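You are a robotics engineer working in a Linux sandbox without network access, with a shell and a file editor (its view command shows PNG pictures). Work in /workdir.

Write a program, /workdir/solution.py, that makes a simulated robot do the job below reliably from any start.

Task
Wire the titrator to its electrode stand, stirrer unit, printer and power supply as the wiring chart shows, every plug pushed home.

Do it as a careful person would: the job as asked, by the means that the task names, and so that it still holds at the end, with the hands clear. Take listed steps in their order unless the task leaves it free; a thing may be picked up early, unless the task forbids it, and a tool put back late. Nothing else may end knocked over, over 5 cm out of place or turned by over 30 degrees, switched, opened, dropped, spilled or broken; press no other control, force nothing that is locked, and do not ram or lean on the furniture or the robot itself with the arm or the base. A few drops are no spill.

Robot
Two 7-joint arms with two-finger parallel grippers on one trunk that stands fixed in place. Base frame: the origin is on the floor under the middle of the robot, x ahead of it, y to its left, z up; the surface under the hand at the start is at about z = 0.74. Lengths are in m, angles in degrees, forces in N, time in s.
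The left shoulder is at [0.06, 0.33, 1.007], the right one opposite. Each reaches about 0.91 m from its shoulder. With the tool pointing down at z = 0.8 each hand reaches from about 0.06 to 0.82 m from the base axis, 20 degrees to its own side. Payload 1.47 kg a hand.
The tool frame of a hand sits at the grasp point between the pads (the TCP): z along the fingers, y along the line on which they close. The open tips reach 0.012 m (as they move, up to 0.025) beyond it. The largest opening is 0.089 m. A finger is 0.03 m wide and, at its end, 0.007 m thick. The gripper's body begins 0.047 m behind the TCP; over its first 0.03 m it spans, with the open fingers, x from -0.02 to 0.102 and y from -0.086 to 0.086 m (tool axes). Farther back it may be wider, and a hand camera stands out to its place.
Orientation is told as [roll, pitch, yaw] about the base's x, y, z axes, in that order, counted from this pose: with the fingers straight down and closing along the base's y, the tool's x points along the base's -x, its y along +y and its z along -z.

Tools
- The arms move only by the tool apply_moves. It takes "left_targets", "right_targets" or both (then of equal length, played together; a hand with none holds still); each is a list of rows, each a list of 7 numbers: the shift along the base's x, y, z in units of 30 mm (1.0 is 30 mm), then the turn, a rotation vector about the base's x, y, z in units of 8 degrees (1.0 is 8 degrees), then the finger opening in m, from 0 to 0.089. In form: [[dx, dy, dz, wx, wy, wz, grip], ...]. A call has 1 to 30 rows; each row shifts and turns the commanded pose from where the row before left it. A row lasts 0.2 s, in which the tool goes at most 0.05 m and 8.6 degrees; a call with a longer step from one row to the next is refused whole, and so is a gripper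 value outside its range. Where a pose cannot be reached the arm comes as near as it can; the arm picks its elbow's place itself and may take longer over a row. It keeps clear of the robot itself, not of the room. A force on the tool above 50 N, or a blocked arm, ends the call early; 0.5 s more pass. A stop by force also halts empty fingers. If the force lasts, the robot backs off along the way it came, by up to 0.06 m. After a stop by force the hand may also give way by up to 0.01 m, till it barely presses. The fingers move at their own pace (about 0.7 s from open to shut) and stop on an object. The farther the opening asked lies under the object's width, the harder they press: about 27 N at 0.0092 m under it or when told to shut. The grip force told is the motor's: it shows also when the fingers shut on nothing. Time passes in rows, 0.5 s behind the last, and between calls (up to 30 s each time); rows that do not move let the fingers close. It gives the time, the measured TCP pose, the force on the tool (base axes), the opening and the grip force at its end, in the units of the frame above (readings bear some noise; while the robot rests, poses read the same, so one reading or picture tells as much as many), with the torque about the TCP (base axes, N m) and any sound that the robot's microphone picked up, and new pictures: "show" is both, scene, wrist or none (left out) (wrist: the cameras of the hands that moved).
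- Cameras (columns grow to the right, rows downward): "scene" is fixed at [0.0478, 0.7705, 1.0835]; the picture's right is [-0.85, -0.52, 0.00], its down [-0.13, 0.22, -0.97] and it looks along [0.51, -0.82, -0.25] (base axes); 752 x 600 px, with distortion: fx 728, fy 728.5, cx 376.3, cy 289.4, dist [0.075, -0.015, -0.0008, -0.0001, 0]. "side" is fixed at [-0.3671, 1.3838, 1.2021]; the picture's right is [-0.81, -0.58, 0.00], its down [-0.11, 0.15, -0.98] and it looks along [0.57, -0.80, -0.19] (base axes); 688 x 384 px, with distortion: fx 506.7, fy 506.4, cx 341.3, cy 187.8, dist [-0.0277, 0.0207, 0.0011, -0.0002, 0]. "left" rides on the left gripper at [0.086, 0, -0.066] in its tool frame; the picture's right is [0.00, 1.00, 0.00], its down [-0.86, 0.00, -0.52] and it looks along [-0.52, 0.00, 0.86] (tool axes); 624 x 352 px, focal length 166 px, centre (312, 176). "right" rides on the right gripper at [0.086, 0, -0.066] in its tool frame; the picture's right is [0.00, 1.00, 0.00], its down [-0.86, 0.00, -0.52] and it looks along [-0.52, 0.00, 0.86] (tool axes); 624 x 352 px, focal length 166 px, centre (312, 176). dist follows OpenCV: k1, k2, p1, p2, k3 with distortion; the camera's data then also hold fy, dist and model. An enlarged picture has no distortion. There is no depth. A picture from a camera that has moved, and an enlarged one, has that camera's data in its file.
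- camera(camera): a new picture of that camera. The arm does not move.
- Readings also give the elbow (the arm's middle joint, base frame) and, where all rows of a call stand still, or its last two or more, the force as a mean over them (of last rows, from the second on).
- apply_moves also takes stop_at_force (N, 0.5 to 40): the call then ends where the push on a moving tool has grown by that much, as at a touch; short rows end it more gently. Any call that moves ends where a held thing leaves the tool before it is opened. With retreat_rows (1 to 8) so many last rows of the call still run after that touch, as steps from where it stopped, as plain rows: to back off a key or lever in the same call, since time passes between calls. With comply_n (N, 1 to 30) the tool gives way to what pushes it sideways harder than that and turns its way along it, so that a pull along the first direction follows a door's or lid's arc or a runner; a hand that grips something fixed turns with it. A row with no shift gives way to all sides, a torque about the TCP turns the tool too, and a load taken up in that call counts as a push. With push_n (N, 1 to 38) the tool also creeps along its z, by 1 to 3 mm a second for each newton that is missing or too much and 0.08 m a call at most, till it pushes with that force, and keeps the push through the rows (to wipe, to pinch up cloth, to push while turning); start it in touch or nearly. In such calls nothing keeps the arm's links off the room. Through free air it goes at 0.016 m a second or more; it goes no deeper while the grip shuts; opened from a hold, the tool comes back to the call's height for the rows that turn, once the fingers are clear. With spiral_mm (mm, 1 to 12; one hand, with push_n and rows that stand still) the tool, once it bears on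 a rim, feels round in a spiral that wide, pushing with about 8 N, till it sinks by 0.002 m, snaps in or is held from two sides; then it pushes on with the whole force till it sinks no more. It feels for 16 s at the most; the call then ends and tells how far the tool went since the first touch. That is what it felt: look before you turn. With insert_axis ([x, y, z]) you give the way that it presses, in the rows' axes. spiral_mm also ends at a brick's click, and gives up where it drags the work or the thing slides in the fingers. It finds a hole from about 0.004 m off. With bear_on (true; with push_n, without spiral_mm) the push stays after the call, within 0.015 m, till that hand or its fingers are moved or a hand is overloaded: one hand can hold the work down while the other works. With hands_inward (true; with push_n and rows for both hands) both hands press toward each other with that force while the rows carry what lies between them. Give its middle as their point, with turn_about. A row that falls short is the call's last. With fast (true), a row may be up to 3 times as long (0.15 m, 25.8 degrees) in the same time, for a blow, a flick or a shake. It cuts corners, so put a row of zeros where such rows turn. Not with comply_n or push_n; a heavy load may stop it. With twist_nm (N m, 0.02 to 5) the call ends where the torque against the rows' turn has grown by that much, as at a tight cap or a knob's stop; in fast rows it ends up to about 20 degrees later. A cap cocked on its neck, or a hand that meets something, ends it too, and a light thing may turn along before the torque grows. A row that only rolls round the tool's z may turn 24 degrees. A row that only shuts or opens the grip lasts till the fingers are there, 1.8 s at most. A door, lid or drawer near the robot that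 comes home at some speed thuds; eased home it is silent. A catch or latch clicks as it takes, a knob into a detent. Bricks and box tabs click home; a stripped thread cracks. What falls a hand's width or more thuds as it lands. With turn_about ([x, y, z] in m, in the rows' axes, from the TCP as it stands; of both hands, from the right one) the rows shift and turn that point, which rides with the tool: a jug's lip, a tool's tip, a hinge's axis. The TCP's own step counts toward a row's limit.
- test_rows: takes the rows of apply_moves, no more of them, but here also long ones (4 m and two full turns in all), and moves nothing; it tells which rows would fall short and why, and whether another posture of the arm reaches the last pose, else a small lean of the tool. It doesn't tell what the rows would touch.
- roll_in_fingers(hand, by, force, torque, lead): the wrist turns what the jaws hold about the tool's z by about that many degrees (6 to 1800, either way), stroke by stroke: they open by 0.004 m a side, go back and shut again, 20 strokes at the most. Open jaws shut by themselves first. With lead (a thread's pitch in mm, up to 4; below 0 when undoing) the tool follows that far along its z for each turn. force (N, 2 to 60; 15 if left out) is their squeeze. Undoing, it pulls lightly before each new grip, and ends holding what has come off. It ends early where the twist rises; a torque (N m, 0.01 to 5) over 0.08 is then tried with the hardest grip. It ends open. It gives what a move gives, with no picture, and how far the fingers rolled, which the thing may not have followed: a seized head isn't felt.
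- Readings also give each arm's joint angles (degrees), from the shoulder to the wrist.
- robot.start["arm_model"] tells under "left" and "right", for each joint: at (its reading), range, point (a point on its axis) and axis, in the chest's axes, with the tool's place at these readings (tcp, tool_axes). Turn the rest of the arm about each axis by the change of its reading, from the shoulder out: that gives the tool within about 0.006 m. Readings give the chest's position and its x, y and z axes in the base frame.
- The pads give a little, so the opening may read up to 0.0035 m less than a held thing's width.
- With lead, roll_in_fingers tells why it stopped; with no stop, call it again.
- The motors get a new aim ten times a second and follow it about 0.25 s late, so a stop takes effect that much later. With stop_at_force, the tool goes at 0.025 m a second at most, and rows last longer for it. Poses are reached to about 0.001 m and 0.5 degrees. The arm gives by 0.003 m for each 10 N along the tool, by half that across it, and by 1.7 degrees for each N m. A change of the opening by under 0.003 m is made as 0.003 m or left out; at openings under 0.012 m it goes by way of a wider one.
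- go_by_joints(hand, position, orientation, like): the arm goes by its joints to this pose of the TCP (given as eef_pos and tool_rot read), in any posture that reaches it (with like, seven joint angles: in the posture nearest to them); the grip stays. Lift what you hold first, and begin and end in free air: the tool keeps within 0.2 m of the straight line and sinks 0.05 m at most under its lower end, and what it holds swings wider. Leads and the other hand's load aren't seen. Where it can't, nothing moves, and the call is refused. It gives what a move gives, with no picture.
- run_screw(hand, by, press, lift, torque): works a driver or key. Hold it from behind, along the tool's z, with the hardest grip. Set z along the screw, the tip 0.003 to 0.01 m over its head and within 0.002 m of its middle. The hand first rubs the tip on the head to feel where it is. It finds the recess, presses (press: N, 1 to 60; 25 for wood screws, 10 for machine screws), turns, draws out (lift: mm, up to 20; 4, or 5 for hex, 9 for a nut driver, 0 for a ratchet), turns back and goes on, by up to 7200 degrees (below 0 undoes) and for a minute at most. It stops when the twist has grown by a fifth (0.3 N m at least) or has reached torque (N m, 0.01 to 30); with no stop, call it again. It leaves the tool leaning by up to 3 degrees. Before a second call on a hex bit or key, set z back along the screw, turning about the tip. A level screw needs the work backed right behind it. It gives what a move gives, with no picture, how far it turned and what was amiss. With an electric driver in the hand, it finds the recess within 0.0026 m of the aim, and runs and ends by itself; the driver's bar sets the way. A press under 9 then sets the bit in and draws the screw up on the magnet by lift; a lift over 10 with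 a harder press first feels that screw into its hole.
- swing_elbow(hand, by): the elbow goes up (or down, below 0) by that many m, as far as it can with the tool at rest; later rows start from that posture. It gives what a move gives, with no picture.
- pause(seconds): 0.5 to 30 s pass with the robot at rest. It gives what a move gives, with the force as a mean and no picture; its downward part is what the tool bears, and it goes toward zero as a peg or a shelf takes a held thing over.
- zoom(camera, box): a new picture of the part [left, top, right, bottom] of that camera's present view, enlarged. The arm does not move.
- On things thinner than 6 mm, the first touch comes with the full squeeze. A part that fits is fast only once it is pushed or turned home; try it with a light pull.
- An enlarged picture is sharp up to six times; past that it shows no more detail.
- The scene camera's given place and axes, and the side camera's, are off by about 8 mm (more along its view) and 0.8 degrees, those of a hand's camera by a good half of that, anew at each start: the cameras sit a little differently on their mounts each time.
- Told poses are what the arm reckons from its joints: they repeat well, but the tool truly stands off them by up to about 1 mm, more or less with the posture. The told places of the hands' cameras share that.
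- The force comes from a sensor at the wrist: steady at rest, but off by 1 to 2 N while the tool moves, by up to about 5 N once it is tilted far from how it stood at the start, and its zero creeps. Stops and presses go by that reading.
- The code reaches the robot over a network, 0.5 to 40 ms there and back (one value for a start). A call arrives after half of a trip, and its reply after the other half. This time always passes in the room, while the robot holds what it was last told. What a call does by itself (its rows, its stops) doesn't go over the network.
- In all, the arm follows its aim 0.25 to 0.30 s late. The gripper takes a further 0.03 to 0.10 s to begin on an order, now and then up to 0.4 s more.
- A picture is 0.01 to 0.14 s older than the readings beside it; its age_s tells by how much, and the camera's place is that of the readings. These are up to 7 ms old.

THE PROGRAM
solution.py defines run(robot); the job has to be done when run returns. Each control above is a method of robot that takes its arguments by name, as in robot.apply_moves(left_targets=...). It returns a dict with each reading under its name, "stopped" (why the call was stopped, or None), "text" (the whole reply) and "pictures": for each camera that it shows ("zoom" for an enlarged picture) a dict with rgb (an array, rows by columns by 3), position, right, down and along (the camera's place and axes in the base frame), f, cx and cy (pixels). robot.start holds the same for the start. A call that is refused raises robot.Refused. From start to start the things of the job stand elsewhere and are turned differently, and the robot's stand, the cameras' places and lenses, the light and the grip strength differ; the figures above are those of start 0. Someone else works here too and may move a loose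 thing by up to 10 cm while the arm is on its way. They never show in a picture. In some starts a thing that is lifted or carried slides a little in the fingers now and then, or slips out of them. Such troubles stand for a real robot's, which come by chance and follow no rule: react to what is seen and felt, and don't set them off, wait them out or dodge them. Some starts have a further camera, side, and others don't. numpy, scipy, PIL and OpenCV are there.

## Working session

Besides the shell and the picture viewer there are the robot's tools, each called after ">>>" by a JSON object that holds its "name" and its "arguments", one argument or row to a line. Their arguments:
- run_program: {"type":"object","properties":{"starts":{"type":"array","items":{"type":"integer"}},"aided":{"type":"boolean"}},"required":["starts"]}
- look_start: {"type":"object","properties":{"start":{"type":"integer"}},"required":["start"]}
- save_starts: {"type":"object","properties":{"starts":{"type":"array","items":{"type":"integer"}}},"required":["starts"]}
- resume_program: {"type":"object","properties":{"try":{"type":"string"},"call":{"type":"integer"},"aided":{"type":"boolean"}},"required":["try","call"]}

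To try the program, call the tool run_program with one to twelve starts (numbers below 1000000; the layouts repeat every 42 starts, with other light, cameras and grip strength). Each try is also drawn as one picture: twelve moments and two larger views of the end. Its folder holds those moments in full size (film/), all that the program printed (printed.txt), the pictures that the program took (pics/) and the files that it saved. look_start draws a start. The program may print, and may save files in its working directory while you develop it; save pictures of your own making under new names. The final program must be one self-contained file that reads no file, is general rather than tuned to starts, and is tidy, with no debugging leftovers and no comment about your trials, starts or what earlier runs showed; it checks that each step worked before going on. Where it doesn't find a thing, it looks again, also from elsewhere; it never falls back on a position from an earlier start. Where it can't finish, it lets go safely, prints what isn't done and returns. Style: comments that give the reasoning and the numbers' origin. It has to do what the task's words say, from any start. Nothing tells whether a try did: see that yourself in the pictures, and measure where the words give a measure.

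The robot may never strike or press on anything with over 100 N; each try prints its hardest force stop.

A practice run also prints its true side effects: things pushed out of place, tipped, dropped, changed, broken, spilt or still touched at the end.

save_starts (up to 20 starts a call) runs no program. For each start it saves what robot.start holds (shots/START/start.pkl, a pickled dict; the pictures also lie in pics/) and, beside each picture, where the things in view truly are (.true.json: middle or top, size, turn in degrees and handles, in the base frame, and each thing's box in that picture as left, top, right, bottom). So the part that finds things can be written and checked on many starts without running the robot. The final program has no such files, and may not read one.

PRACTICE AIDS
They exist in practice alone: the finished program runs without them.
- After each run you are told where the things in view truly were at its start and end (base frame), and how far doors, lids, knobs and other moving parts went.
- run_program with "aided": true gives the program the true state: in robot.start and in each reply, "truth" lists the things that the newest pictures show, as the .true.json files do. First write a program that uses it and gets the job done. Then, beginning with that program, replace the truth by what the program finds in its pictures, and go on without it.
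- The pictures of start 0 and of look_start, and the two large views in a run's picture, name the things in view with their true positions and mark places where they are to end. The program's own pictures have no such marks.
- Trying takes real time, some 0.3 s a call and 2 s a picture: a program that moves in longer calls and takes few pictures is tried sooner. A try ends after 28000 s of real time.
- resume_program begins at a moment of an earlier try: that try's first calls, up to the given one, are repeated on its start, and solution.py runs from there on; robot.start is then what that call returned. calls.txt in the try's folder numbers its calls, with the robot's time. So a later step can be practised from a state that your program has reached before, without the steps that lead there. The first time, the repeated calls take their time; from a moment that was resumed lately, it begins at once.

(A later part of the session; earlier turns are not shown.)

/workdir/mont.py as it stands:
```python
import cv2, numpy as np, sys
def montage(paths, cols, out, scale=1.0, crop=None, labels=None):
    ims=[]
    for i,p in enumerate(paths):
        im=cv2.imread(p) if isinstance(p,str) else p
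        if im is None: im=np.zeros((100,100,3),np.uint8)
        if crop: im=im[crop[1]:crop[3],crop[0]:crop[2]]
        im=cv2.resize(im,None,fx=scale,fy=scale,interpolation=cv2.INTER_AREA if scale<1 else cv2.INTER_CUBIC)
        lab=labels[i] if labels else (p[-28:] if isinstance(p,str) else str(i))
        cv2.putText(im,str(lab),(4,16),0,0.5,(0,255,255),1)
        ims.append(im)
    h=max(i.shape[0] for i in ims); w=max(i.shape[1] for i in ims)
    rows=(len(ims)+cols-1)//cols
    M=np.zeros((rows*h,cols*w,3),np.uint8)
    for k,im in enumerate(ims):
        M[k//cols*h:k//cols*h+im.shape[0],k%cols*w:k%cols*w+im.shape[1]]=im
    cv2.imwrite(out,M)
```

```bash
cd /workdir; sed -n 1,360p dev/p3_job.py
```

```text
# ---------------------------------------------------------------- the order of the work

Socket = namedtuple("Socket", "colour unit index")
SOCKETS = [Socket(colour, name, index) for colour, (unit, port) in CHART.items()
           for name, index in ((unit, 0), ("titrator", [p.name for p in UNITS["titrator"].ports].index(port)))]
CORD = 0.43  # a cord's length

# A plug on the bench: its pose, the points of its cord as far as that could be
# followed, and the leads that the cord meets at each.
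Loose = namedtuple("Loose", "pose cord meets")


def partner(socket):
    return next(other for other in SOCKETS if other.colour == socket.colour and other != socket)


def cord_between(first, second):
    """About how the stiff cord runs, seen from above: the curve of its length that leaves both plugs straight."""
    t = np.linspace(0, 1, 40)[:, None]
    weights = np.hstack([(1 - t) ** 3, 3 * t * (1 - t) ** 2, 3 * t ** 2 * (1 - t), t ** 3])
    for handle in np.arange(0.04, 0.4, 0.01):
        curve = weights @ np.array([first([-0.025, 0, 0]), first([-handle, 0, 0]),
                                    second([-handle, 0, 0]), second([-0.025, 0, 0])])[:, :2]
        if length(np.diff(curve, axis=0)).sum() > CORD:
            break
    return curve


def best_order(loose, seats):
    """The order for the loose plugs in which moved cords get least in the way of plugs still to be taken.

    For each socket, `loose` gives its plug on the bench and `seats` that plug's pose when it is home.
    """
    @lru_cache(maxsize=None)
    def covers(socket, partner_lies, target):
        other = partner(socket)
        # Only a cord's first half is foreseeable from this end; it hangs highest there, too.
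        curve = cord_between(seats[socket], loose[other].pose if partner_lies else seats[other])[:20]
        return np.max(np.exp(-(length(curve - loose[target].pose.p[:2]) / 0.03) ** 2) * np.linspace(1, 0.5, 20))

    def outward(socket):
        return np.sign(seats[socket].p[1] - seats[partner(socket)].p[1])

    @lru_cache(maxsize=None)
    def disturbs(socket, other):
        beyond = outward(socket) * (seats[socket].p - loose[other].pose.p)[1]
        if other.colour == socket.colour:
            # Carried past its partner, a plug lays the cord across that one and twists it.
            return 2 * np.clip((0.05 - beyond) / 0.05, 0, 1.5)
        if socket.unit == other.unit and outward(socket) != outward(other) and beyond > -0.03:
            # Carried past a plug that comes from the titrator's other side, it shuts that one in.
            return 3 * min((beyond + 0.03) / 0.04, 1)
        # A loop that is drawn away sweeps along a plug that lies in it, or whose cord soon enters it.
        loop = loose[socket].cord[:, :2].astype(np.float32)
        inside = [np.exp(-k / 8) for k, point in enumerate([loose[other].pose.p, *loose[other].cord[:10]])
                  if cv2.pointPolygonTest(loop, tuple(point[:2]), False) > 0]
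        way = abs(seats[socket].p[1] - loose[socket].pose.p[1])
        return 1.5 * max(inside, default=0) * min(0.3 + way / 0.2, 1)

    def risk(socket, left):
        return (sum(covers(moved, partner(moved) in left, socket) for moved in loose if moved not in left)
                + sum(covers(moved, False, socket) for moved in SOCKETS
                      if moved not in loose and partner(moved) in loose and partner(moved) not in left)
                + sum(disturbs(socket, other) for other in left - {socket}))

    @lru_cache(maxsize=None)
    def cheapest(left):
        options = [(risk(socket, left) + cheapest(left - {socket})[0], [socket] + cheapest(left - {socket})[1])
                   for socket in sorted(left)]
        return min(options, default=(0.0, []))

    dbg("plan", cheapest(frozenset(loose))[0], *[s.colour[:3] + ">" + s.unit[:3] for s in cheapest(frozenset(loose))[1]])
    return cheapest(frozenset(loose))[1]


# ---------------------------------------------------------------- getting at a plug

# The hand on a plug, in the plug's frame. The fingers' links stay 7 mm behind
# the plug's shoulder, and their ends 2 mm over the bench.
GRIP = Pose([-0.011, 0, 0.0205])
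LINKS = np.array([0.019, 0, 0.034])  # the links' foremost point, in the hand's frame
FINGERS = 0.025  # how far the fingers' ends reach below the hand
OVER_CORDS = 0.0025  # this much higher, the fingers clear a cord that lies flat
OVER_PLUGS = 0.0125  # and this much, a plug

# Where the fingers come down, from their place on the plug, and how far open. They
# then slide into place, and so push aside any cord that lies across the plug.
Entry = namedtuple("Entry", "ahead left opening")
ENTRIES = [Entry(ahead * MM, left * MM, opening) for opening in (AJAR, NARROW)
           for ahead, left in ((0, 0), (-12, 0), (-24, 0), (-36, 0), (-48, 0), (12, 0), (24, 0), (36, 0),
                               (0, 32), (0, -32))]


def under_fingers(points, pose, opening, spare=0.003):
    """How many of the points lie under or between the fingers (30 by 7 mm) of a hand at that pose."""
    away = np.abs(pose.inverse()(points))
    return np.sum((away[:, 0] < 0.015 + spare) & (away[:, 1] < opening / 2 + 0.007 + spare))


class Hemmed(Trouble):
    """The fingers cannot get at a plug where it lies."""


# ---------------------------------------------------------------- the job

STIFFNESS = 2500  # N/m: what it takes to bend the arm, as measured in pushing
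PUSH_LIMIT = 38  # N: plugs take up to 30, and rub in their ports
TUG_LIMIT = 5  # N: a seated plug comes out at 8
BENCH_DEPTH = 0.27  # from the titrator to just short of the bench's front edge
CARRY_HEIGHT = 0.11  # takes a plug and the fingers over the top of every housing
PLUG_SPACING = 0.042  # leaves room for a finger between two plugs


class Job:
    def __init__(self, robot):
        self.left, self.right = self.hands = Hand(robot, "left"), Hand(robot, "right")
        self.faces = {}  # where each unit's face was last seen
        self.loose = {}  # for each empty socket, where its plug was last seen
        self.leads = {}  # for each colour, points of the bench on which that lead was last seen
        self.done = set()
        self.failures = Counter()
        self.entries_tried = {socket: Counter() for socket in SOCKETS}  # since its plug was last moved
        self.pinches_tried = Counter()
        self.untwistings = 0
        self.mistaken = []  # places that looked like a plug only from afar

    def port(self, socket):
        """A port's pose, level: where a plug's shoulder ends up."""
        pose = port_pose(socket.unit, self.faces[socket.unit], socket.index)
        return level(pose.p, pose.heading)

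    def seat(self, socket):
        return self.port(socket).moved([-BODY[0] * MM, 0, 0])

    def hands_for(self, socket):
        """Both hands; first the one on the side of the titrator where this lead's unit stands."""
        on_left = self.faces[CHART[socket.colour][0]].p[1] > self.faces["titrator"].p[1]
        return self.hands if on_left else self.hands[::-1]

    def take_turn(self, hand, inward=False):
        (self.right if hand is self.left else self.left).park()
        if hand.parked or hand.turns_inward != inward:
            hand.wind(inward)

    def hand_for(self, socket, pose, *later):
        """Makes ready a hand whose wrist can turn to that pose on the bench, and that reaches the later ones."""
        for inward in (False, True):
            for hand in self.hands_for(socket):
                way = hand.outward * (-1 if inward else 1)
                # Wound inward, an arm is at ease only on its own side; else it reaches well across.
                if pose.heading * way > -80 and pose.p[1] * hand.outward > (0.15 if inward else -0.25):
                    hand.park()
                    self.take_turn(hand, inward)
                    if hand.reaches(pose.raised(0.15), pose, pose.moved(turn=[0, 0, -5 * way]), *later):
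                        return hand
        raise Hemmed(f"the {socket.colour} plug is out of reach")

    def room_before(self, point):
        """How far a point lies in front of the unit that is nearest to it sideways, and that unit."""
        local = {name: face.inverse()(point) for name, face in self.faces.items()}
        nearest = min(local, key=lambda name: abs(local[name][1]) - UNITS[name].width * MM / 2)
        return -local[nearest][0], UNITS[nearest]

    def on_open_bench(self, point):
        # Nearer to a unit than 12 mm is its shadow.
        return 0.012 < self.room_before(point)[0] and self.faces["titrator"].p[0] - point[0] < BENCH_DEPTH

    def spots(self, near, reach):
        """Places for a plug's axis, well clear of units and bench edge, up to `reach` left and right of a point."""
        return np.array([[self.faces["titrator"].p[0] - before, near[1] + aside, BENCH + BODY[2] * MM]
                         for before in np.arange(0.09, 0.205, 0.01) for aside in np.arange(-reach, reach + MM, 0.01)])

    def free_spot(self, socket, spots, wanted):
        """For a socket's plug, the one of these places that is near the wanted one and clear of other leads."""
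        taken = np.vstack([self.other_end(socket)(np.outer(np.arange(-0.06, 0.03, 0.01), [1, 0, 0])),
                           *(points for colour, points in self.leads.items() if colour != socket.colour)])
        body = np.outer([-0.02, 0, 0.02], [1, 0, 0])
        room = np.array([length(taken[:, None] - spot - body).min(initial=0.03) for spot in spots])
        taut = np.maximum(length(spots - self.other_end(socket).p) - (CORD - 0.1), 0)
        return spots[np.argmax(room - taut - 0.25 * length(spots - wanted))]

    def other_end(self, socket):
        """The pose of the plug at the other end of this socket's lead."""
        other = partner(socket)
        return self.loose[other].pose if other in self.loose else self.seat(other)

    def clear_of_units(self, pose):
        """Whether the fingers and the gripper's body have room at that pose."""
        outline = along_lines([((16, -24, -24), (16, 24, -24), 3), ((-16, -24, -24), (-16, 24, -24), 3),
                               ((19, -30, 10), (19, 30, 10), 3), ((-19, -30, 10), (-19, 30, 10), 3),
                               ((20, -66, 47), (20, 66, 47), 9), ((-20, -66, 47), (-20, 66, 47), 2),
                               ((-102, -35, 47), (-102, 35, 47), 3)])[0]
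        for point in pose(outline):
            room, unit = self.room_before(point)
            if room < 0.004 and point[2] < BENCH + (unit.height + 3) * MM:
                return False
        return True

    # ------------------------------------------------------------ looking round

    def survey(self):
        """Calibrates the hands' cameras and finds the units."""
        sightings = []
        for attempt, (x, y, z) in enumerate(((0.38, 0.17, 0.92), (0.33, 0.3, 0.94), (0.43, 0.1, 0.95))):
            for hand in self.hands:
                self.take_turn(hand)
                if attempt == 0:
                    hand.calibrate()
                hand.opening = WIDE
                hand.move(level([x, y * hand.outward, z], 0).moved(turn=[0, -35, 0]))
                for aside in (0, 0.3):
                    spot = level([x + 0.19, (y + aside) * hand.outward, BENCH + PORT_HEIGHT * MM], 0)
                    sightings += search_faces(hand.look(spot.p, 2), list(UNITS), spot, 0.16, 0.25, 21)
            named = name_faces(sightings)
            self.faces = {name: sighting.pose for name, sighting in named.items()}
            dbg("survey", *[x for n, s in named.items() for x in (n[:3], s.score, s.pose)])
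            if len(named) == len(UNITS):
                return
        raise Trouble("not found: " + ", ".join(set(UNITS) - set(self.faces)))

    def plugs_in(self, view, colour, masks, middle, reach):
        """The plugs of a colour that lie within `reach` of a point, as (score, pose), best first."""
        size = int(2 * reach / MM)
        return find_plugs(view, colour, masks, middle[:2] - reach, (size, size), self.on_open_bench)

    def follow(self, view, colour, masks, pose):
        cord = trace_cord(view, colour, masks, pose, 45)
        meets = leads_along(view, colour, masks, cord)
        # Beyond the bench, the dark floor looks like the black lead.
        return Loose(pose, cord, [met if self.on_open_bench(point) else set() for point, met in zip(cord, meets)])

    def look_for_plugs(self, shift):
        """Each hand looks down on its half of the bench, for the plugs of the empty sockets."""
        middle = self.faces["titrator"].p
        found = {colour: [] for colour in CHART}
        self.leads = {colour: np.zeros((0, 3)) for colour in CHART}
        for hand in sorted(self.hands, key=lambda hand: hand.parked):
            hand.opening = AJAR
            if hand.turns_inward:
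                hand.wind(False)
            hand.move(level([middle[0] - 0.13 + shift[0], middle[1] + (0.2 + shift[1]) * hand.outward, 1.0], 0))
            # The upper part of the picture, short of the fingers, shows the bench from the front edge to the units.
            view = hand.look(hand.pose([-0.12, 0, -0.26]), 1.7)
            masks = colour_masks(view)
            for colour in CHART:
                points = view.on_plane(np.argwhere(masks[colour] > 0.5)[::5, ::-1], BENCH)
                self.leads[colour] = np.vstack([self.leads[colour], points[middle[0] - points[:, 0] < BENCH_DEPTH]])
                for score, pose in self.plugs_in(view, colour, masks, view.hand.p, 0.4):
                    # Of two pictures of a plug, the one that sees it more from above counts.
                    score -= 0.2 * max(abs(pose.p[1] - view.camera.p[1]) - 0.2, 0) / 0.15
                    score -= 0.15 * sum(c == colour and length(pose.p - p) < 0.015 for c, p in self.mistaken)
                    found[colour].append((score, self.follow(view, colour, masks, pose)))
        before, self.loose = self.loose, {}
        for colour, candidates in found.items():
            plugs = []
            for score, plug in sorted(candidates, key=lambda candidate: -candidate[0]):
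                if score > 0.45 and all(length(plug.pose.p - other.pose.p) > 0.02 for other in plugs):
                    plugs.append(plug)
            dbg("  plugs", colour, *[x for s, p in sorted(candidates, key=lambda c: -c[0])[:4] if s > 0.4 for x in (s, p.pose, len(p.cord))])
            empty = sorted((s for s in SOCKETS if s.colour == colour and s not in self.done),
                           key=lambda s: self.port(s).p[1])
            plugs = plugs[:len(empty)]
            if len(plugs) == 1:
                empty.sort(key=lambda s: length((before[s].pose if s in before else self.port(s)).p - plugs[0].pose.p))
            # The left plug goes to the left socket: crossed over, the stiff cord stands up in a loop.
            leftward = rotation([0, 0, 90]) @ sum((plug.pose.R[:, 0] for plug in plugs), np.array([0.5, 0, 0]))
            self.loose.update(zip(empty, sorted(plugs, key=lambda plug: plug.pose.p @ leftward)))

    def look_down_on(self, hand, point, zoom):
        """A picture from straight above a point, where nothing is displaced by its height."""
        hand.opening = AJAR
        hand.move(level([point[0] - hand.mount.p[0], point[1], 1.0], 0))
        view = hand.look(point, zoom)
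        return view, colour_masks(view)

    def find_face(self, hand, socket, side, move):
        """Moves above and before a port, a little to one side, and finds its unit anew; gives the view."""
        name = socket.unit
        for aside in (0.055 * side, -0.055 * side):
            move(self.port(socket).moved([-0.08, aside, 0.09], [0, -30, 0]))
            face = self.faces[name]
            # The second, wider search is for a unit that someone has moved.
            for zoom, names, reach, turn in ((2.2 if name == "titrator" else 3, [name], 0.03, 12),
                                             (1.4, list(UNITS), 0.12, 30)):
                view = hand.look(face.p, zoom)
                # Faces look alike when plugs hide their print, but none stands in another's place.
                sightings = [s for s in search_faces(view, names, face, reach, reach, turn)
                             if not any(overlap(s, other, self.faces[other]) for other in UNITS if other != s.name)]
                sighting = name_faces(sightings).get(name)
                if sighting:
                    pose, quality = fit_face(view, name, sighting.pose)
                    dbg("  face", name, sighting.score, "fit", face.inverse() @ pose, quality)
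                    if quality > 0.7:
                        self.faces[name] = pose
                        return view
        raise Trouble(f"the {name} is not to be seen")

    # ------------------------------------------------------------ freeing a plug

    def uppermost(self, pair):
        """For each place where two plugs' cords cross, from the plugs on, the socket of the upper one."""
        def inner_crossings(cords):
            return crossings(*(cord[:28] for cord in cords))  # farther on is the loop's other end

        plugs = [self.loose[socket] for socket in pair]
        places = inner_crossings(plug.cord for plug in plugs)
        if not places:
            return []
        hand = self.hands_for(pair[0])[0]
        self.take_turn(hand)
        middle = (plugs[0].cord[int(places[-1][0])] + (plugs[0].pose.p + plugs[1].pose.p) / 2) / 2
        view, masks = self.look_down_on(hand, middle, 2.6)
        cords = [trace_cord(view, socket.colour, masks, plug.pose, 28) for socket, plug in zip(pair, plugs)]
        k = int(pair[0].colour == "black")  # a gap shows best in a bright cord
        return [pair[1 - k if passes_under(view, masks[pair[k].colour], cords[k], place[k]) else k]
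                for place in inner_crossings(cords)]

    def untwisting_move(self):
        """The next move toward parting two linked leads, as a socket and a pose for its plug, or None.

        Leads can lie linked like the rings of a chain, and those of the titrator's opposite sides
        are too short to be plugged in so. Seen from their inner plugs, the cords are twisted
        once round: lifting the plug of the upper cord over the other undoes half of that turn.
        """
        if self.untwistings >= 7 or any(socket.unit == "titrator" for socket in self.done):
            return None
        inner = [socket for socket in self.loose if socket.unit == "titrator"]
        for pair in itertools.product(*([s for s in inner if self.hands_for(s)[0] is hand] for hand in self.hands)):
            uppers = self.uppermost(pair)
            swapped = self.loose[pair[0]].pose.p[1] < self.loose[pair[1]].pose.p[1]
            dbg("  uppers", *uppers, "swapped", swapped)
            if len(set(uppers[:2])) == 2 or (len(uppers) == 1 and swapped):
                self.untwistings += 1
                socket, lower = uppers[0], pair[pair[0] == uppers[0]]
                passed = self.loose[lower].pose
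                way, gap = np.sign(passed.p[1] - self.loose[socket].pose.p[1]), PLUG_SPACING
                # Both plugs will pass beyond the lower one's place, so its lead's other end makes room first.
                if not swapped and partner(lower) in self.loose:
                    if way * (self.other_end(lower).p - passed.p)[1] < 2.5 * PLUG_SPACING:
                        socket, gap = partner(lower), 3 * PLUG_SPACING
                spots = self.spots(passed.p + [0, way * (gap + 0.03), 0], 0.03)
                spot = self.free_spot(socket, spots, passed.p + [0, way * gap, 0])
                return socket, level(spot, np.clip(passed.heading, -25, 25))
        return None

    def entangled(self, socket, plug, among):
        """For how many steps from its plug a cord may be wound round a lead of the titrator's other side.

        Lifted over such a lead, the plug might link the two: it has to be drawn through first.
        Only the leads count whose titrator end is `among` these sockets.
        """
        others = {s.colour for s in among if s.unit == "titrator" and self.hands_for(s) != self.hands_for(socket)}
        steps = [k + 1 for k, met in enumerate(plug.meets[:25]) if met & others]
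        return max(steps, default=0) if socket.unit == "titrator" else 0

    def choose_pinch(self, hand, socket):
        """Where to pinch a plug's cord, just past any tangle, and where to draw it: two poses of the hand."""
        colour, plug = socket.colour, self.loose[socket]
```

```bash
cd /workdir; sed -n 360,710p dev/p3_job.py; cat build.sh; cat dev/devlog.py
```

```text
        colour, plug = socket.colour, self.loose[socket]
        middle = plug.cord[min(self.entangled(socket, plug, SOCKETS) + 5, len(plug.cord) - 1)]
        view, masks = self.look_down_on(hand, middle, 2)
        plug = self.follow(view, colour, masks, plug.pose)
        wound = self.entangled(socket, plug, SOCKETS)
        clutter = clutter_round(view, colour, masks, plug.pose, plug.cord[:wound + 18])
        pinches = []
        for k in range(2, min(wound + 15, len(plug.cord) - 1)):
            run = plug.cord[k + 1] - plug.cord[k - 1]
            # Of the two headings along the cord, the one that the wrist turns to.
            heading = ((np.degrees(np.arctan2(run[1], run[0])) * hand.outward + 30) % 180 - 30) * hand.outward
            pose = level([*plug.cord[k, :2], BENCH + FINGERS], heading)
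            if self.clear_of_units(pose) and self.on_open_bench(pose.p):
                cost = (under_fingers(clutter.all, pose, NARROW) + 4 * k + 500 * (k < wound + 2)
                        + 60 * self.pinches_tried[socket, k // 3])
                pinches.append((cost, k, pose))
        if not pinches:
            raise Trouble(f"the {colour} cord is not to be got at")
        cost, k, pose = min(pinches)
        self.pinches_tried[socket, k // 3] += 1
        # Far enough for the plug (50 mm long) to pass the tangle; not so far that the cord pulls at its other end.
        spots = self.spots(pose.p, 0.24)
        short = np.abs(length(spots - plug.cord[wound if wound < k else 0]) - k * CORD_STEP - 0.07)
        taut = np.maximum(length(spots - self.other_end(socket)([-0.06, 0, 0])) - (CORD - k * CORD_STEP - 0.06), 0)
        goal = spots[np.argmin(short + 5 * taut + 0.4 * length(spots - pose.p))]
        dbg("DRAW", hand.side, socket, plug.pose, "wound", wound, "at", k, "cost", cost, pose, "to", goal * 1e3)
        return pose, Pose([*goal[:2], pose.p[2]], pose.R)

    def draw_free(self, socket):
        """Pinches a plug's cord where that lies free, and draws the plug away by it."""
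        hand = self.hands_for(socket)[0]
        hand.park()
        self.take_turn(hand)
        self.entries_tried[socket].clear()
        pinch, goal = self.choose_pinch(hand, socket)
        hand.opening = NARROW
        hand.move(pinch.raised(0.15), pinch.raised(0.06))
        try:
            if hand.move(pinch.raised(0.004), step=0.005, stop_at_force=3):
                hand.nudge(-0.006 * UP, stop_at_force=3)
            dbg("  down", pinch.inverse() @ hand.pose, bool(hand.reply["stopped"]))
            if hand.is_at(pinch, 0.006):
                hand.set_opening(0)
                dbg("  pinched", hand.width * 1e3)
                hand.move(hand.pose.raised(0.012), goal.raised(0.012), goal.raised(0.004), step=0.012, stop_at_force=3)
                dbg("  drawn", hand.pose, hand.width * 1e3, (hand.reply["stopped"] or "")[:60])
        finally:
            self.let_go(hand)

    # ------------------------------------------------------------ taking a plug

    def look_closer(self, hand, socket):
        """A loose plug's pose, and the clutter round it."""
        colour, plug = socket.colour, self.loose[socket].pose
        view, masks = self.look_down_on(hand, plug.p, 3)
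        for score, guess in self.plugs_in(view, colour, masks, plug.p, 0.04):
            if length(guess.p - plug.p) < 0.02:
                seen, quality = fit_lying(view, colour, guess, 2.5)
                dbg("  above", score, plug.inverse() @ seen, quality)
                if score > 0.45 and quality > 0.3 and abs((plug.inverse() @ seen).heading) < 45:
                    return seen, clutter_round(view, colour, masks, seen, trace_cord(view, colour, masks, seen, 8))
        self.mistaken.append((colour, plug.p))
        raise Trouble(f"the {colour} plug is not where it was seen")

    def choose_entry(self, socket, plug, clutter):
        """The way for the fingers to a plug that is least cluttered; one that has failed counts less."""
        def start(entry):
            return plug.moved([entry.ahead, entry.left, 0]) @ GRIP

        def is_open(entry):
            return all(self.clear_of_units(pose) and under_fingers(clutter.solid, pose, entry.opening, 0) < 20
                       for pose in (start(entry), plug @ GRIP))

        def cost(entry):
            # A cord right across the fingers' way counts about 200; the simpler of two free ways wins.
            return (under_fingers(clutter.all, start(entry), entry.opening) + 70 * self.entries_tried[socket][entry[:2]]
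                    + 500 * abs(entry.ahead) + 1500 * abs(entry.left) + 8 * (entry.opening < AJAR))

        entry = min(filter(is_open, ENTRIES), key=cost, default=None)
        dbg("  entry", entry and np.array(entry) * 1e3, entry and under_fingers(clutter.all, start(entry), entry.opening), "direct", under_fingers(clutter.all, plug @ GRIP, AJAR), "solid", under_fingers(clutter.solid, plug @ GRIP, NARROW, 0))
        if entry is None:
            raise Hemmed(f"there is no room beside the {socket.colour} plug")
        self.entries_tried[socket][entry[:2]] += 1
        return entry

    def hover_over(self, hand, colour, plug):
        """From close by, with the fingers just over any hanging cord: the plug's exact pose."""
        hand.move((plug @ GRIP).raised(0.15))
        hand.move((plug @ GRIP).raised(0.05), step=0.02)
        view = hand.look(plug.p, 3.3)
        seen, quality = fit_lying(view, colour, plug, 7)
        dbg("  hover", plug.inverse() @ seen, quality)
        if quality > 0.5:
            return seen
        # It may lie tilted or half hidden, and still be there.
        for score, guess in self.plugs_in(view, colour, colour_masks(view), plug.p, 0.04):
            if score > 0.45 and length(guess.p - plug.p) < 0.012:
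                return Pose(guess.p, plug.R)
        raise Trouble(f"the {colour} plug has moved")

    def grasp(self, hand, socket):
        """Takes hold of a socket's plug on the bench; gives its pose in the hand."""
        colour = socket.colour
        plug, clutter = self.look_closer(hand, socket)
        entry = self.choose_entry(socket, plug, clutter)
        cluttered = under_fingers(clutter.all, plug @ GRIP, AJAR) > 10
        nose_covered = np.sum(length(clutter.all - plug([0.015, 0, 0])) < 0.016) > 10
        plug = self.hover_over(hand, colour, plug)
        final = (plug @ GRIP).raised(OVER_CORDS * cluttered)
        beside = final.moved([entry.ahead, entry.left, 0])
        hand.opening = entry.opening
        hand.move(beside.raised(0.05))
        sweep = OVER_PLUGS - OVER_CORDS * cluttered if entry.left else 0
        hand.move(beside.raised(sweep), final.raised(sweep), final, step=0.005, stop_at_force=6)
        dbg("  down", final.inverse() @ hand.pose, bool(hand.reply["stopped"]))
        if not hand.is_at(final, 0.004):
            raise Trouble(f"the fingers met something beside the {colour} plug")
        hand.set_opening(0)
        dbg("  width", hand.width * 1e3, Pose((hand.pose.inverse() @ plug).p * [1, 0, 1]))
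        # Any width but the plug's own, flat or on its side, means a plug on edge or a cord pinched too.
        if min(abs(hand.width - 2 * MM * BODY[1:])) > 0.8 * MM:
            raise Trouble(f"the {colour} plug is not squarely in the fingers")
        self.entries_tried[socket].clear()
        hold = Pose((hand.pose.inverse() @ plug).p * [1, 0, 1])
        if entry.ahead < 0 or nose_covered:
            # Backward along the bench first: that takes the plug's nose out from under the cord.
            self.carry(hand, hand.pose.moved([-0.04, 0, 0.004]))
        return hold

    def carry(self, hand, *targets):
        """Moves with a plug in the hand, and stops if its cord catches or it meets something."""
        for target in targets:
            # A cord that slips off the fingers ends a call, too, with the plug still held.
            while not hand.move(target, step=0.012, stop_at_force=TUG_LIMIT) and hand.holding:
                if "left the tool" not in hand.reply["stopped"]:
                    raise Trouble("the plug or its cord caught on something")
            if not hand.holding:
                raise Trouble("the plug slipped out of the fingers")

    def lay_down(self, hand, hold, pose):
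        """Brings the held plug to that pose on the bench, over whatever lies between."""
        target = pose @ hold.inverse()
        dbg("  lay down", pose)
        height = max(hand.pose.p[2], target.p[2] + 0.07)
        hand.move(Pose([*hand.pose.p[:2], height], hand.pose.R), step=0.012, stop_at_force=TUG_LIMIT)
        hand.move(Pose([*target.p[:2], height], target.R), step=0.012, stop_at_force=TUG_LIMIT)
        # Let go of just over the bench, a plug on its side is turned flat by its twisted cord.
        above = 0.015 if hand.on_its_side else 0
        hand.move(Pose([*hand.pose.p[:2], target.p[2] + above], hand.pose.R), step=0.008, stop_at_force=TUG_LIMIT)

    def let_go(self, hand):
        if hand.opening < NARROW:
            hand.set_opening(NARROW)
        hand.move(hand.pose.raised(0.05), step=0.012, stop_at_force=TUG_LIMIT)
        hand.move(Pose([*hand.pose.p[:2], max(hand.pose.p[2], 0.92)], hand.pose.R))

    # ------------------------------------------------------------ plugging in

    def aim(self, socket, hold, depth):
        """The hand's pose with the plug's tip that deep in its port (before it, if below 0)."""
        reach = (BODY[0] + TIPS[socket.colour].length) * MM
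        return self.port(socket).moved([depth - reach, 0, 0]) @ hold.inverse()

    def tip(self, hand, socket, hold):
        """Where the tip's end is, in the port's frame."""
        reach = (BODY[0] + TIPS[socket.colour].length) * MM
        return (self.port(socket).inverse() @ hand.pose @ hold)([reach, 0, 0])

    def check_hold(self, view, colour, hold, slack):
        """The held plug's pose in the hand as a picture shows it, if the plug can be pushed in so."""
        hold, quality = fit_held(view, colour, hold, slack)
        dbg("  hold", view.opening * 1e3, hold, quality)
        # The links have to stay behind the plug's shoulder, and a third of its body between the fingers.
        if quality < 0.45 or hold.inverse()(LINKS)[0] > (BODY[0] - 0.5) * MM or hold.p[0] > 0.02:
            raise Trouble(f"the {colour} plug has slid in the fingers")
        return hold

    def line_up(self, hand, socket, hold):
        """Sees plug and port in one picture, so that the camera's errors cancel; gives the hold and if that worked."""
        colour, name = socket.colour, socket.unit
        # A little too low, the tip leaves the hole in view.
        self.carry(hand, self.aim(socket, hold, -0.025).raised(0.02), self.aim(socket, hold, -0.014).raised(-0.004))
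        view = hand.look(hand.pose(hold([BODY[0] * MM, 0, 0])), 3.2)
        hold = self.check_hold(view, colour, hold, (2 * MM, 2 * MM, 3))
        guess = self.port(socket)
        place, quality = fit_port(view, colour, guess, view.hand @ hold)
        dbg("  lineup face", Pose(guess.inverse()(place)), quality)
        if quality > 0.4:
            self.faces[name] = level(self.faces[name].p + place - guess.p, guess.heading)
        return hold, quality > 0.4

    def push_home(self, hand, socket, hold):
        """Pushes the plug into its port; tells whether it snapped in."""
        for _ in range(3):
            hand.move(self.aim(socket, hold, -0.004), step=0.004, stop_at_force=TUG_LIMIT)
            if length(self.tip(hand, socket, hold)[1:]) < 0.5 * MM:
                break
        axes, zero, upright = self.port(socket).R, hand.force, self.aim(socket, hold, 0)
        tip = TIPS[socket.colour].length * MM
        hand.nudge(axes @ [0.004 + tip, 0, 0], stop_at_force=2.5)
        dbg("  touch", self.tip(hand, socket, hold) * 1e3, (hand.force - zero) @ axes)
        told, push, rise = hand.pose, 0, 0
        # A light unit slides first, till the rail behind the units holds it.
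        while not hand.heard("snap") and hand.holding and push < PUSH_LIMIT and self.tip(hand, socket, hold)[0] < 0.16:
            # The bent arm strays and tilts, so each step also yields sideways and rights the hand.
            across = np.clip(0.6 * ((hand.force - zero) @ axes)[1:] / STIFFNESS, -1.5 * MM, 1.5 * MM)
            shift = axes @ [0.004 if rise < 1.5 and push < 25 else 0.002, *across]
            turn = np.clip(0.7 * turn_between(hand.pose, upright), -1, 1)
            told = Pose(told.p + shift, rotation(turn) @ told.R) if hand.nudge(shift, turn) else hand.pose
            dbg("    push", self.tip(hand, socket, hold) * 1e3, (hand.force - zero) @ axes, "SNAP" * hand.heard("snap"))
            rise = -(hand.force - zero) @ axes[:, 0] - push
            push += rise
        snapped = hand.heard("snap")
        # Told to be where it is, the arm unbends without moving the plug.
        hand.nudge(hand.pose.p - told.p, turn_between(told, hand.pose))
        dbg("    eased", self.tip(hand, socket, hold) * 1e3, (hand.force - zero) @ axes)
        # Home, the tip reckons 2.5 mm deeper than it is long.
        slid = self.tip(hand, socket, hold)[0] - (tip + 0.0025 if snapped else 0)
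        dbg("  pushed", snapped, push, "slid", slid * 1e3)
        self.faces[socket.unit] = self.faces[socket.unit].moved([max(slid, 0), 0, 0])
        return snapped

    def plug_in(self, hand, socket, hold):
        """Plugs in what the hand has just taken; failing that, lays it where it can be taken properly."""
        colour = socket.colour
        # To the side where its cord trails, the plug and the fingers hide the least of the face.
        side = np.copysign(1, self.other_end(socket).p[1] - self.port(socket).p[1])
        try:
            if hand.on_its_side and len(TIPS[colour].section) == 2:  # a round tip goes in either way
                raise Trouble(f"the {colour} plug lies on its side")
            if not hand.reaches(hand.pose.raised(CARRY_HEIGHT), self.aim(socket, hold, 0.03)):
                raise Trouble(f"the {colour} plug has to be taken anew")
            self.carry(hand, hand.pose.raised(CARRY_HEIGHT))
            hold = self.check_hold(hand.look(hand.pose(hold.p), 4), colour, hold, (4 * MM, 1 * MM, 2))
            # A plug that lay on a cord is held askew, and its pitch is then hard to tell from its depth.
            if abs(hold.R[2, 0]) > np.sin(np.radians(5)) and self.failures[socket] % 2 == 0:
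                raise Trouble(f"the {colour} plug is tilted in the fingers")
            for _ in range(2):
                self.find_face(hand, socket, side, lambda pose: self.carry(hand, pose))
                hold, seen = self.line_up(hand, socket, hold)
                if seen and self.push_home(hand, socket, hold):
                    self.done.add(socket)
                    return
                hand.move(Pose(hand.pose.p - 0.03 * self.port(socket).R[:, 0], hand.pose.R), step=0.004)
                self.carry(hand, hand.pose.raised(0.03))
                if seen:  # a push that misses turns the plug in the fingers
                    break
            raise Trouble(f"the {colour} plug does not go home")
        finally:
            if hand.holding and socket not in self.done:
                spot = self.free_spot(socket, self.spots(hand.pose(hold.p), 0.08), self.seat(socket)([-0.1, 0, 0]))
                self.lay_down(hand, hold, Pose(spot))

    def take(self, socket, goal=None):
        """Takes a socket's plug off the bench and plugs it in, or lays it at the goal."""
        plug = self.loose[socket]
        dbg("CONNECT", socket, plug.pose, "failures", self.failures[socket], "wound", self.entangled(socket, plug, self.done), "goal", goal)
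        try:
            # The crossing may be a harmless one, so it is given up on after a few tugs.
            wound = self.entangled(socket, plug, self.done) and self.failures[socket] % 6 < 4
            if wound or sum(self.entries_tried[socket].values()) >= 2:
                raise Hemmed(f"the {socket.colour} plug lies badly")
            hand = self.hand_for(socket, plug.pose @ GRIP, *([(goal @ GRIP).raised(0.07)] if goal else []))
            try:
                hold = self.grasp(hand, socket)
                if goal:
                    self.lay_down(hand, hold, goal)
                else:
                    self.plug_in(hand, socket, hold)
            finally:
                self.let_go(hand)
        except Hemmed:
            self.draw_free(socket)
            raise

    def next_socket(self):
        order = best_order(self.loose, {socket: self.seat(socket) for socket in SOCKETS})
        # A plug that is entangled or keeps failing waits: moving the others may free it.
        return min(order, key=lambda s: (self.failures[s] // 3, self.entangled(s, self.loose[s], self.done) > 0))

    # ------------------------------------------------------------ checking

    def inspect(self, socket):
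        """Looks whether a socket's plug is home; if it stands part way out, plugs it in anew."""
        hand = self.hands_for(socket)[0]
        self.take_turn(hand)
        self.done.discard(socket)
        gaps = []
        for side in (0.5, -0.5, 1):
            hand.opening = WIDE
            view = self.find_face(hand, socket, side, hand.move)
            out, quality = fit_seated(view, socket.colour, self.seat(socket))
            dbg("  inspect", socket, out * 1e3, quality)
            # Seated plugs measure up to 1.5 mm out; short of the catch, one stands 4 mm out at least.
            if quality > 0.4 and out < 2.7 * MM:
                self.done.add(socket)
                return
            gaps += [out] * (quality > 0.3)
        if len(gaps) >= 2:
            grip = self.seat(socket).moved([-np.median(gaps), 0, 0]) @ GRIP
            hand.opening = NARROW
            try:
                hand.move(grip.moved([-0.02, 0, 0.07]), grip.raised(0.04), step=0.02)
                if hand.move(grip, step=0.005, stop_at_force=3):
                    hand.set_opening(0)
                    hand.move(grip.moved([-0.03, 0, 0]), step=0.004)
                    self.plug_in(hand, socket, GRIP.inverse())
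            finally:
                self.let_go(hand)

    def work(self):
        self.survey()
        shifts = itertools.cycle([(-0.03, 0.12), (0.04, -0.06), (-0.06, 0.04)])
        shift = (0, 0)
        for _ in range(36):  # eight plugs, and four times as much for mishaps
            self.look_for_plugs(shift)
            shift, socket = (0, 0), None
            try:
                if self.loose:
                    socket, goal = self.untwisting_move() or (self.next_socket(), None)
                    self.take(socket, goal)
                if not self.loose or len(self.done) == len(SOCKETS):
                    shift = next(shifts)
                    for socket in sorted(SOCKETS, key=lambda s: (self.hands_for(s)[0].side, self.port(s).p[1])):
                        self.inspect(socket)
                    if len(self.done) == len(SOCKETS):
                        return
            except Trouble as trouble:
                dbg("TROUBLE", trouble)
                self.failures[socket] += 1


def run(robot):
    job = Job(robot)
    try:
        job.work()
    except (Trouble, robot.Refused) as trouble:
        print("Stopped:", trouble)
    for hand in job.hands:
        hand.park()
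    for socket in SOCKETS:
        if socket not in job.done:
            print(f"Not done: the {socket.colour} lead is not plugged into the {socket.unit}.")
#!/bin/bash
# build.sh dev | final
cd /workdir
if [ "$1" = final ]; then cat dev/p1_vision.py dev/p2_hand.py dev/p3_job.py | grep -v '^ *dbg(' > solution.py
else cat dev/p1_vision.py dev/p2_hand.py dev/p3_job.py dev/devlog.py > solution.py; fi
python3 -c "import solution" && wc -l solution.py


# ---- development only: records every call
import pickle as _pk, time as _tm, traceback as _tb
np.set_printoptions(precision=2, suppress=True, linewidth=220)
class _Log:
    def __init__(s, robot):
        s._r = robot; s.start = robot.start; s.Refused = robot.Refused; s.log = [('start', {}, robot.start)]
    def __getattr__(s, name):
        def call(**kw):
            try: r = getattr(s._r, name)(**kw)
            except s._r.Refused as e:
                s.log.append((name, kw, ('refused', str(e)))); raise
            s.log.append((name, kw, r)); return r
        return call
_run = run
LOG = None
def N(): return '[%d]' % (len(LOG.log) - 1)
def fmt(p): return '[%.1f %.1f %.1f|%.1f %.1f %.1f]' % (*(p.p * 1e3), *Rotation.from_matrix(p.R).as_rotvec(degrees=True))
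DBG = []
def dbg(*a):
    DBG.append(' '.join([N()] + [fmt(x) if isinstance(x, Pose) else '%.2f' % x if isinstance(x, (float, np.floating)) else x.colour[:3] + '>' + x.unit[:3] if isinstance(x, Socket) else str(x) for x in a]))
def run(robot):
    global LOG
    LOG = _Log(robot); t0 = _tm.time()
    try: _run(LOG)
    except Exception: print(_tb.format_exc())
    finally:
        DBG.append('calls %d real %.0f' % (len(LOG.log), _tm.time() - t0))
        import re
        open('dbg.txt', 'w').write(re.sub(' +', ' ', '\n'.join(DBG)).replace('[ ', '[').replace(' ]', ']') + '\n')
        _pk.dump(LOG.log, open('calls.pkl', 'wb'))
```

```bash
cd /workdir; ./build.sh dev; cat dev/ev.py; cat dev/ov.py; cat dev/rp.py; nproc; free -g
```

```text
1667 solution.py
"""summary of a batch: python3 dev/ev.py 011"""
import sys,glob,re,pickle,numpy as np
TOT={'red':54,'yellow':53,'blue':49,'black':50}
PORT={'red':('electrode stand',0),'yellow':('stirrer unit',2),'blue':('printer',4),'black':('power supply',5)}
for run in sorted(glob.glob('runs/%s_start*'%sys.argv[1]),key=lambda r:int(r.split('start')[1])):
    try: T=open(run+'/dbg.txt').read()
    except OSError: print(run,'no dbg'); continue
    log=pickle.load(open(run+'/calls.pkl','rb')); res={}
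    for n,kw,r in log:
        tr=r.get('truth') if isinstance(r,dict) else None
        if not tr: continue
        for c,(u,k) in PORT.items():
            for name,off in((u,0),('titrator',(2.5-k)*36.7)):
                U=[t for t in tr if t['name']==name]; P=[t for t in tr if t['name']==c+' plug']
                if U and P:
                    a=np.radians(U[0]['yaw']+90); R=np.array([[np.cos(a),np.sin(a)],[-np.sin(a),np.cos(a)]])
                    d=min((R@(np.array(p['centre'][:2])-U[0]['centre'][:2])*1e3+[70+TOT[c]/2-(TOT[c]-42),-off] for p in P),key=np.linalg.norm)
                    if np.linalg.norm(d)<30: res[c,name]=d[0]
    print(run[5:],'connects',T.count('CONNECT'),T.strip().split('\n')[-1],'home',' '.join('%.0f'%v for v in res.values()),'|',open(run+'/printed.txt').read().strip().replace('\n',' / ')[-400:])
    ent=re.findall(r'\[(\d+)\] entry \[(.*?)\] (\d+) direct (\d+)',T)
    e=['%s:%s(%s/%s)'%(i,x.replace('.','').replace(' ',','),a,b) for i,x,a,b in ent if int(b)>10]
    if e: print('    entries',' '.join(e))
    for l in T.split('\n'):
        if 'TROUBLE' in l or 'pushed False' in l: print('   ',l[:110])
"""bird's-eye overview per round: python3 dev/ov.py RUN [from to]"""
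import sys,re; sys.path.insert(0,'dev')
from rp import *
R=Rec(sys.argv[1]); T=open(R.run+'/dbg.txt').read(); lo,hi=(int(sys.argv[2]),int(sys.argv[3])) if len(sys.argv)>2 else (0,9999)
m=re.search(r'tit [\d.]+ \[([\d.]+) ([-\d.]+)',T); fx,fy=float(m.group(1))/1e3,float(m.group(2))/1e3
ims=[];lab=[]
for m in re.finditer(r'\[(\d+)\] CONNECT (\S+)',T):
    i=int(m.group(1))
    if not lo<=i<=hi: continue
    P=[k for k in R.pics() if k<=i][-2:]; V2=sorted((R.view(k) for k in P),key=lambda v:-v.hand.p[1])
    xs=np.arange(fx+.05,fx-.31,-.0012); ys=np.arange(fy+.45,fy-.45,-.0012)
    pts=np.stack([*np.meshgrid(xs,ys,indexing='ij'),np.full((len(xs),len(ys)),BENCH+.005)],-1)
    a,b=(sample(v.rgb,v.project(pts),outside=0) for v in V2)
    w=(pts[...,1:2]>fy); im=np.where(w,a,b)[...,::-1]
    ims.append(np.clip(im*(125/np.median(im)),0,255).astype(np.uint8)); lab.append('%d %s'%(i,m.group(2)))
montage(ims,3,'v/m1.png',float(sys.argv[4]) if len(sys.argv)>4 else 0.82,labels=lab)
"""offline access to a recorded run"""
import sys,glob,pickle,time; sys.path.insert(0,'dev'); sys.path.insert(0,'.')
import p1_vision as V; V.dbg=lambda *a:None
from p1_vision import *
from mont import montage
np.set_printoptions(precision=2,suppress=True,linewidth=220)
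def fmt(p): return '%s %s' % (p.p * 1e3, Rotation.from_matrix(p.R).as_rotvec(degrees=True))
def tface(t): return level([*t['centre'][:2],BENCH+.046],t['yaw']+90).moved([-.07,0,0])
class Rec:
    def __init__(s,run):
        if not run.startswith('runs/'): run='runs/'+run
        s.run=run; s.log=pickle.load(open(run+'/calls.pkl','rb')); s.mount={}
        for h in('left','right'):
            s.mount[h]=CAMERA
            idx=[i for i,(n,kw,r) in enumerate(s.log) if n=='zoom' and kw['camera']==h][:2]
            if idx: s.mount[h]=calibrate([s.view(i) for i in idx])[0]
    def st(s,i):
        while not(isinstance(s.log[i][2],dict) and 'left_grip_width' in s.log[i][2]): i-=1
        return s.log[i][2]
    def pics(s): return [i for i,(n,kw,r) in enumerate(s.log) if n in('zoom','camera')]
    def view(s,i):
        n,kw,r=s.log[i]; h=kw['camera']
        return View(r['pictures']['zoom' if n=='zoom' else h],s.mount[h],s.st(i)[h+'_grip_width'])
    def truth(s,i,name): return [t for t in s.log[i][2].get('truth') or [] if t['name']==name]
def img(v,s=1): return cv2.resize(v.rgb[...,::-1].astype(np.uint8),None,fx=s,fy=s,interpolation=cv2.INTER_CUBIC)
def draw(v,c,pose,im,col=(0,255,0),s=1):
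    for cloud in PARTS[c]:
        h=cv2.convexHull((v.project(pose(cloud))*s+(s-1)/2).astype(np.float32))
        cv2.polylines(im,[(h*16).round().astype(np.int32)],True,col,1,cv2.LINE_AA,4)
def drawface(v,n,pose,im,col=(255,0,255),s=1):
    for pts in (along_lines(rectangle(0,*label_frame(n),2.5))[0],along_lines([l for p,y in zip(UNITS[n].ports,port_offsets(n)) for l in hole_rim(p.fits,y,3)])[0]):
        for u in v.project(pose(pts))*s+(s-1)/2: cv2.circle(im,tuple((u*16).round().astype(int)),12,col,-1,cv2.LINE_AA,4)
if __name__=='__main__':
    R=Rec(sys.argv[1]); idx=eval(sys.argv[2]) if len(sys.argv)>2 else R.pics(); sc=float(sys.argv[3]) if len(sys.argv)>3 else 1
    idx=[i for i in idx if i in R.pics()]
    montage([img(R.view(i)) for i in idx],int(3/sc),'v/m1.png',sc,labels=idx)
2
               total        used        free      shared  buff/cache   available
Mem:               3           0           3           0           0           3
Swap:              0           0           0
```

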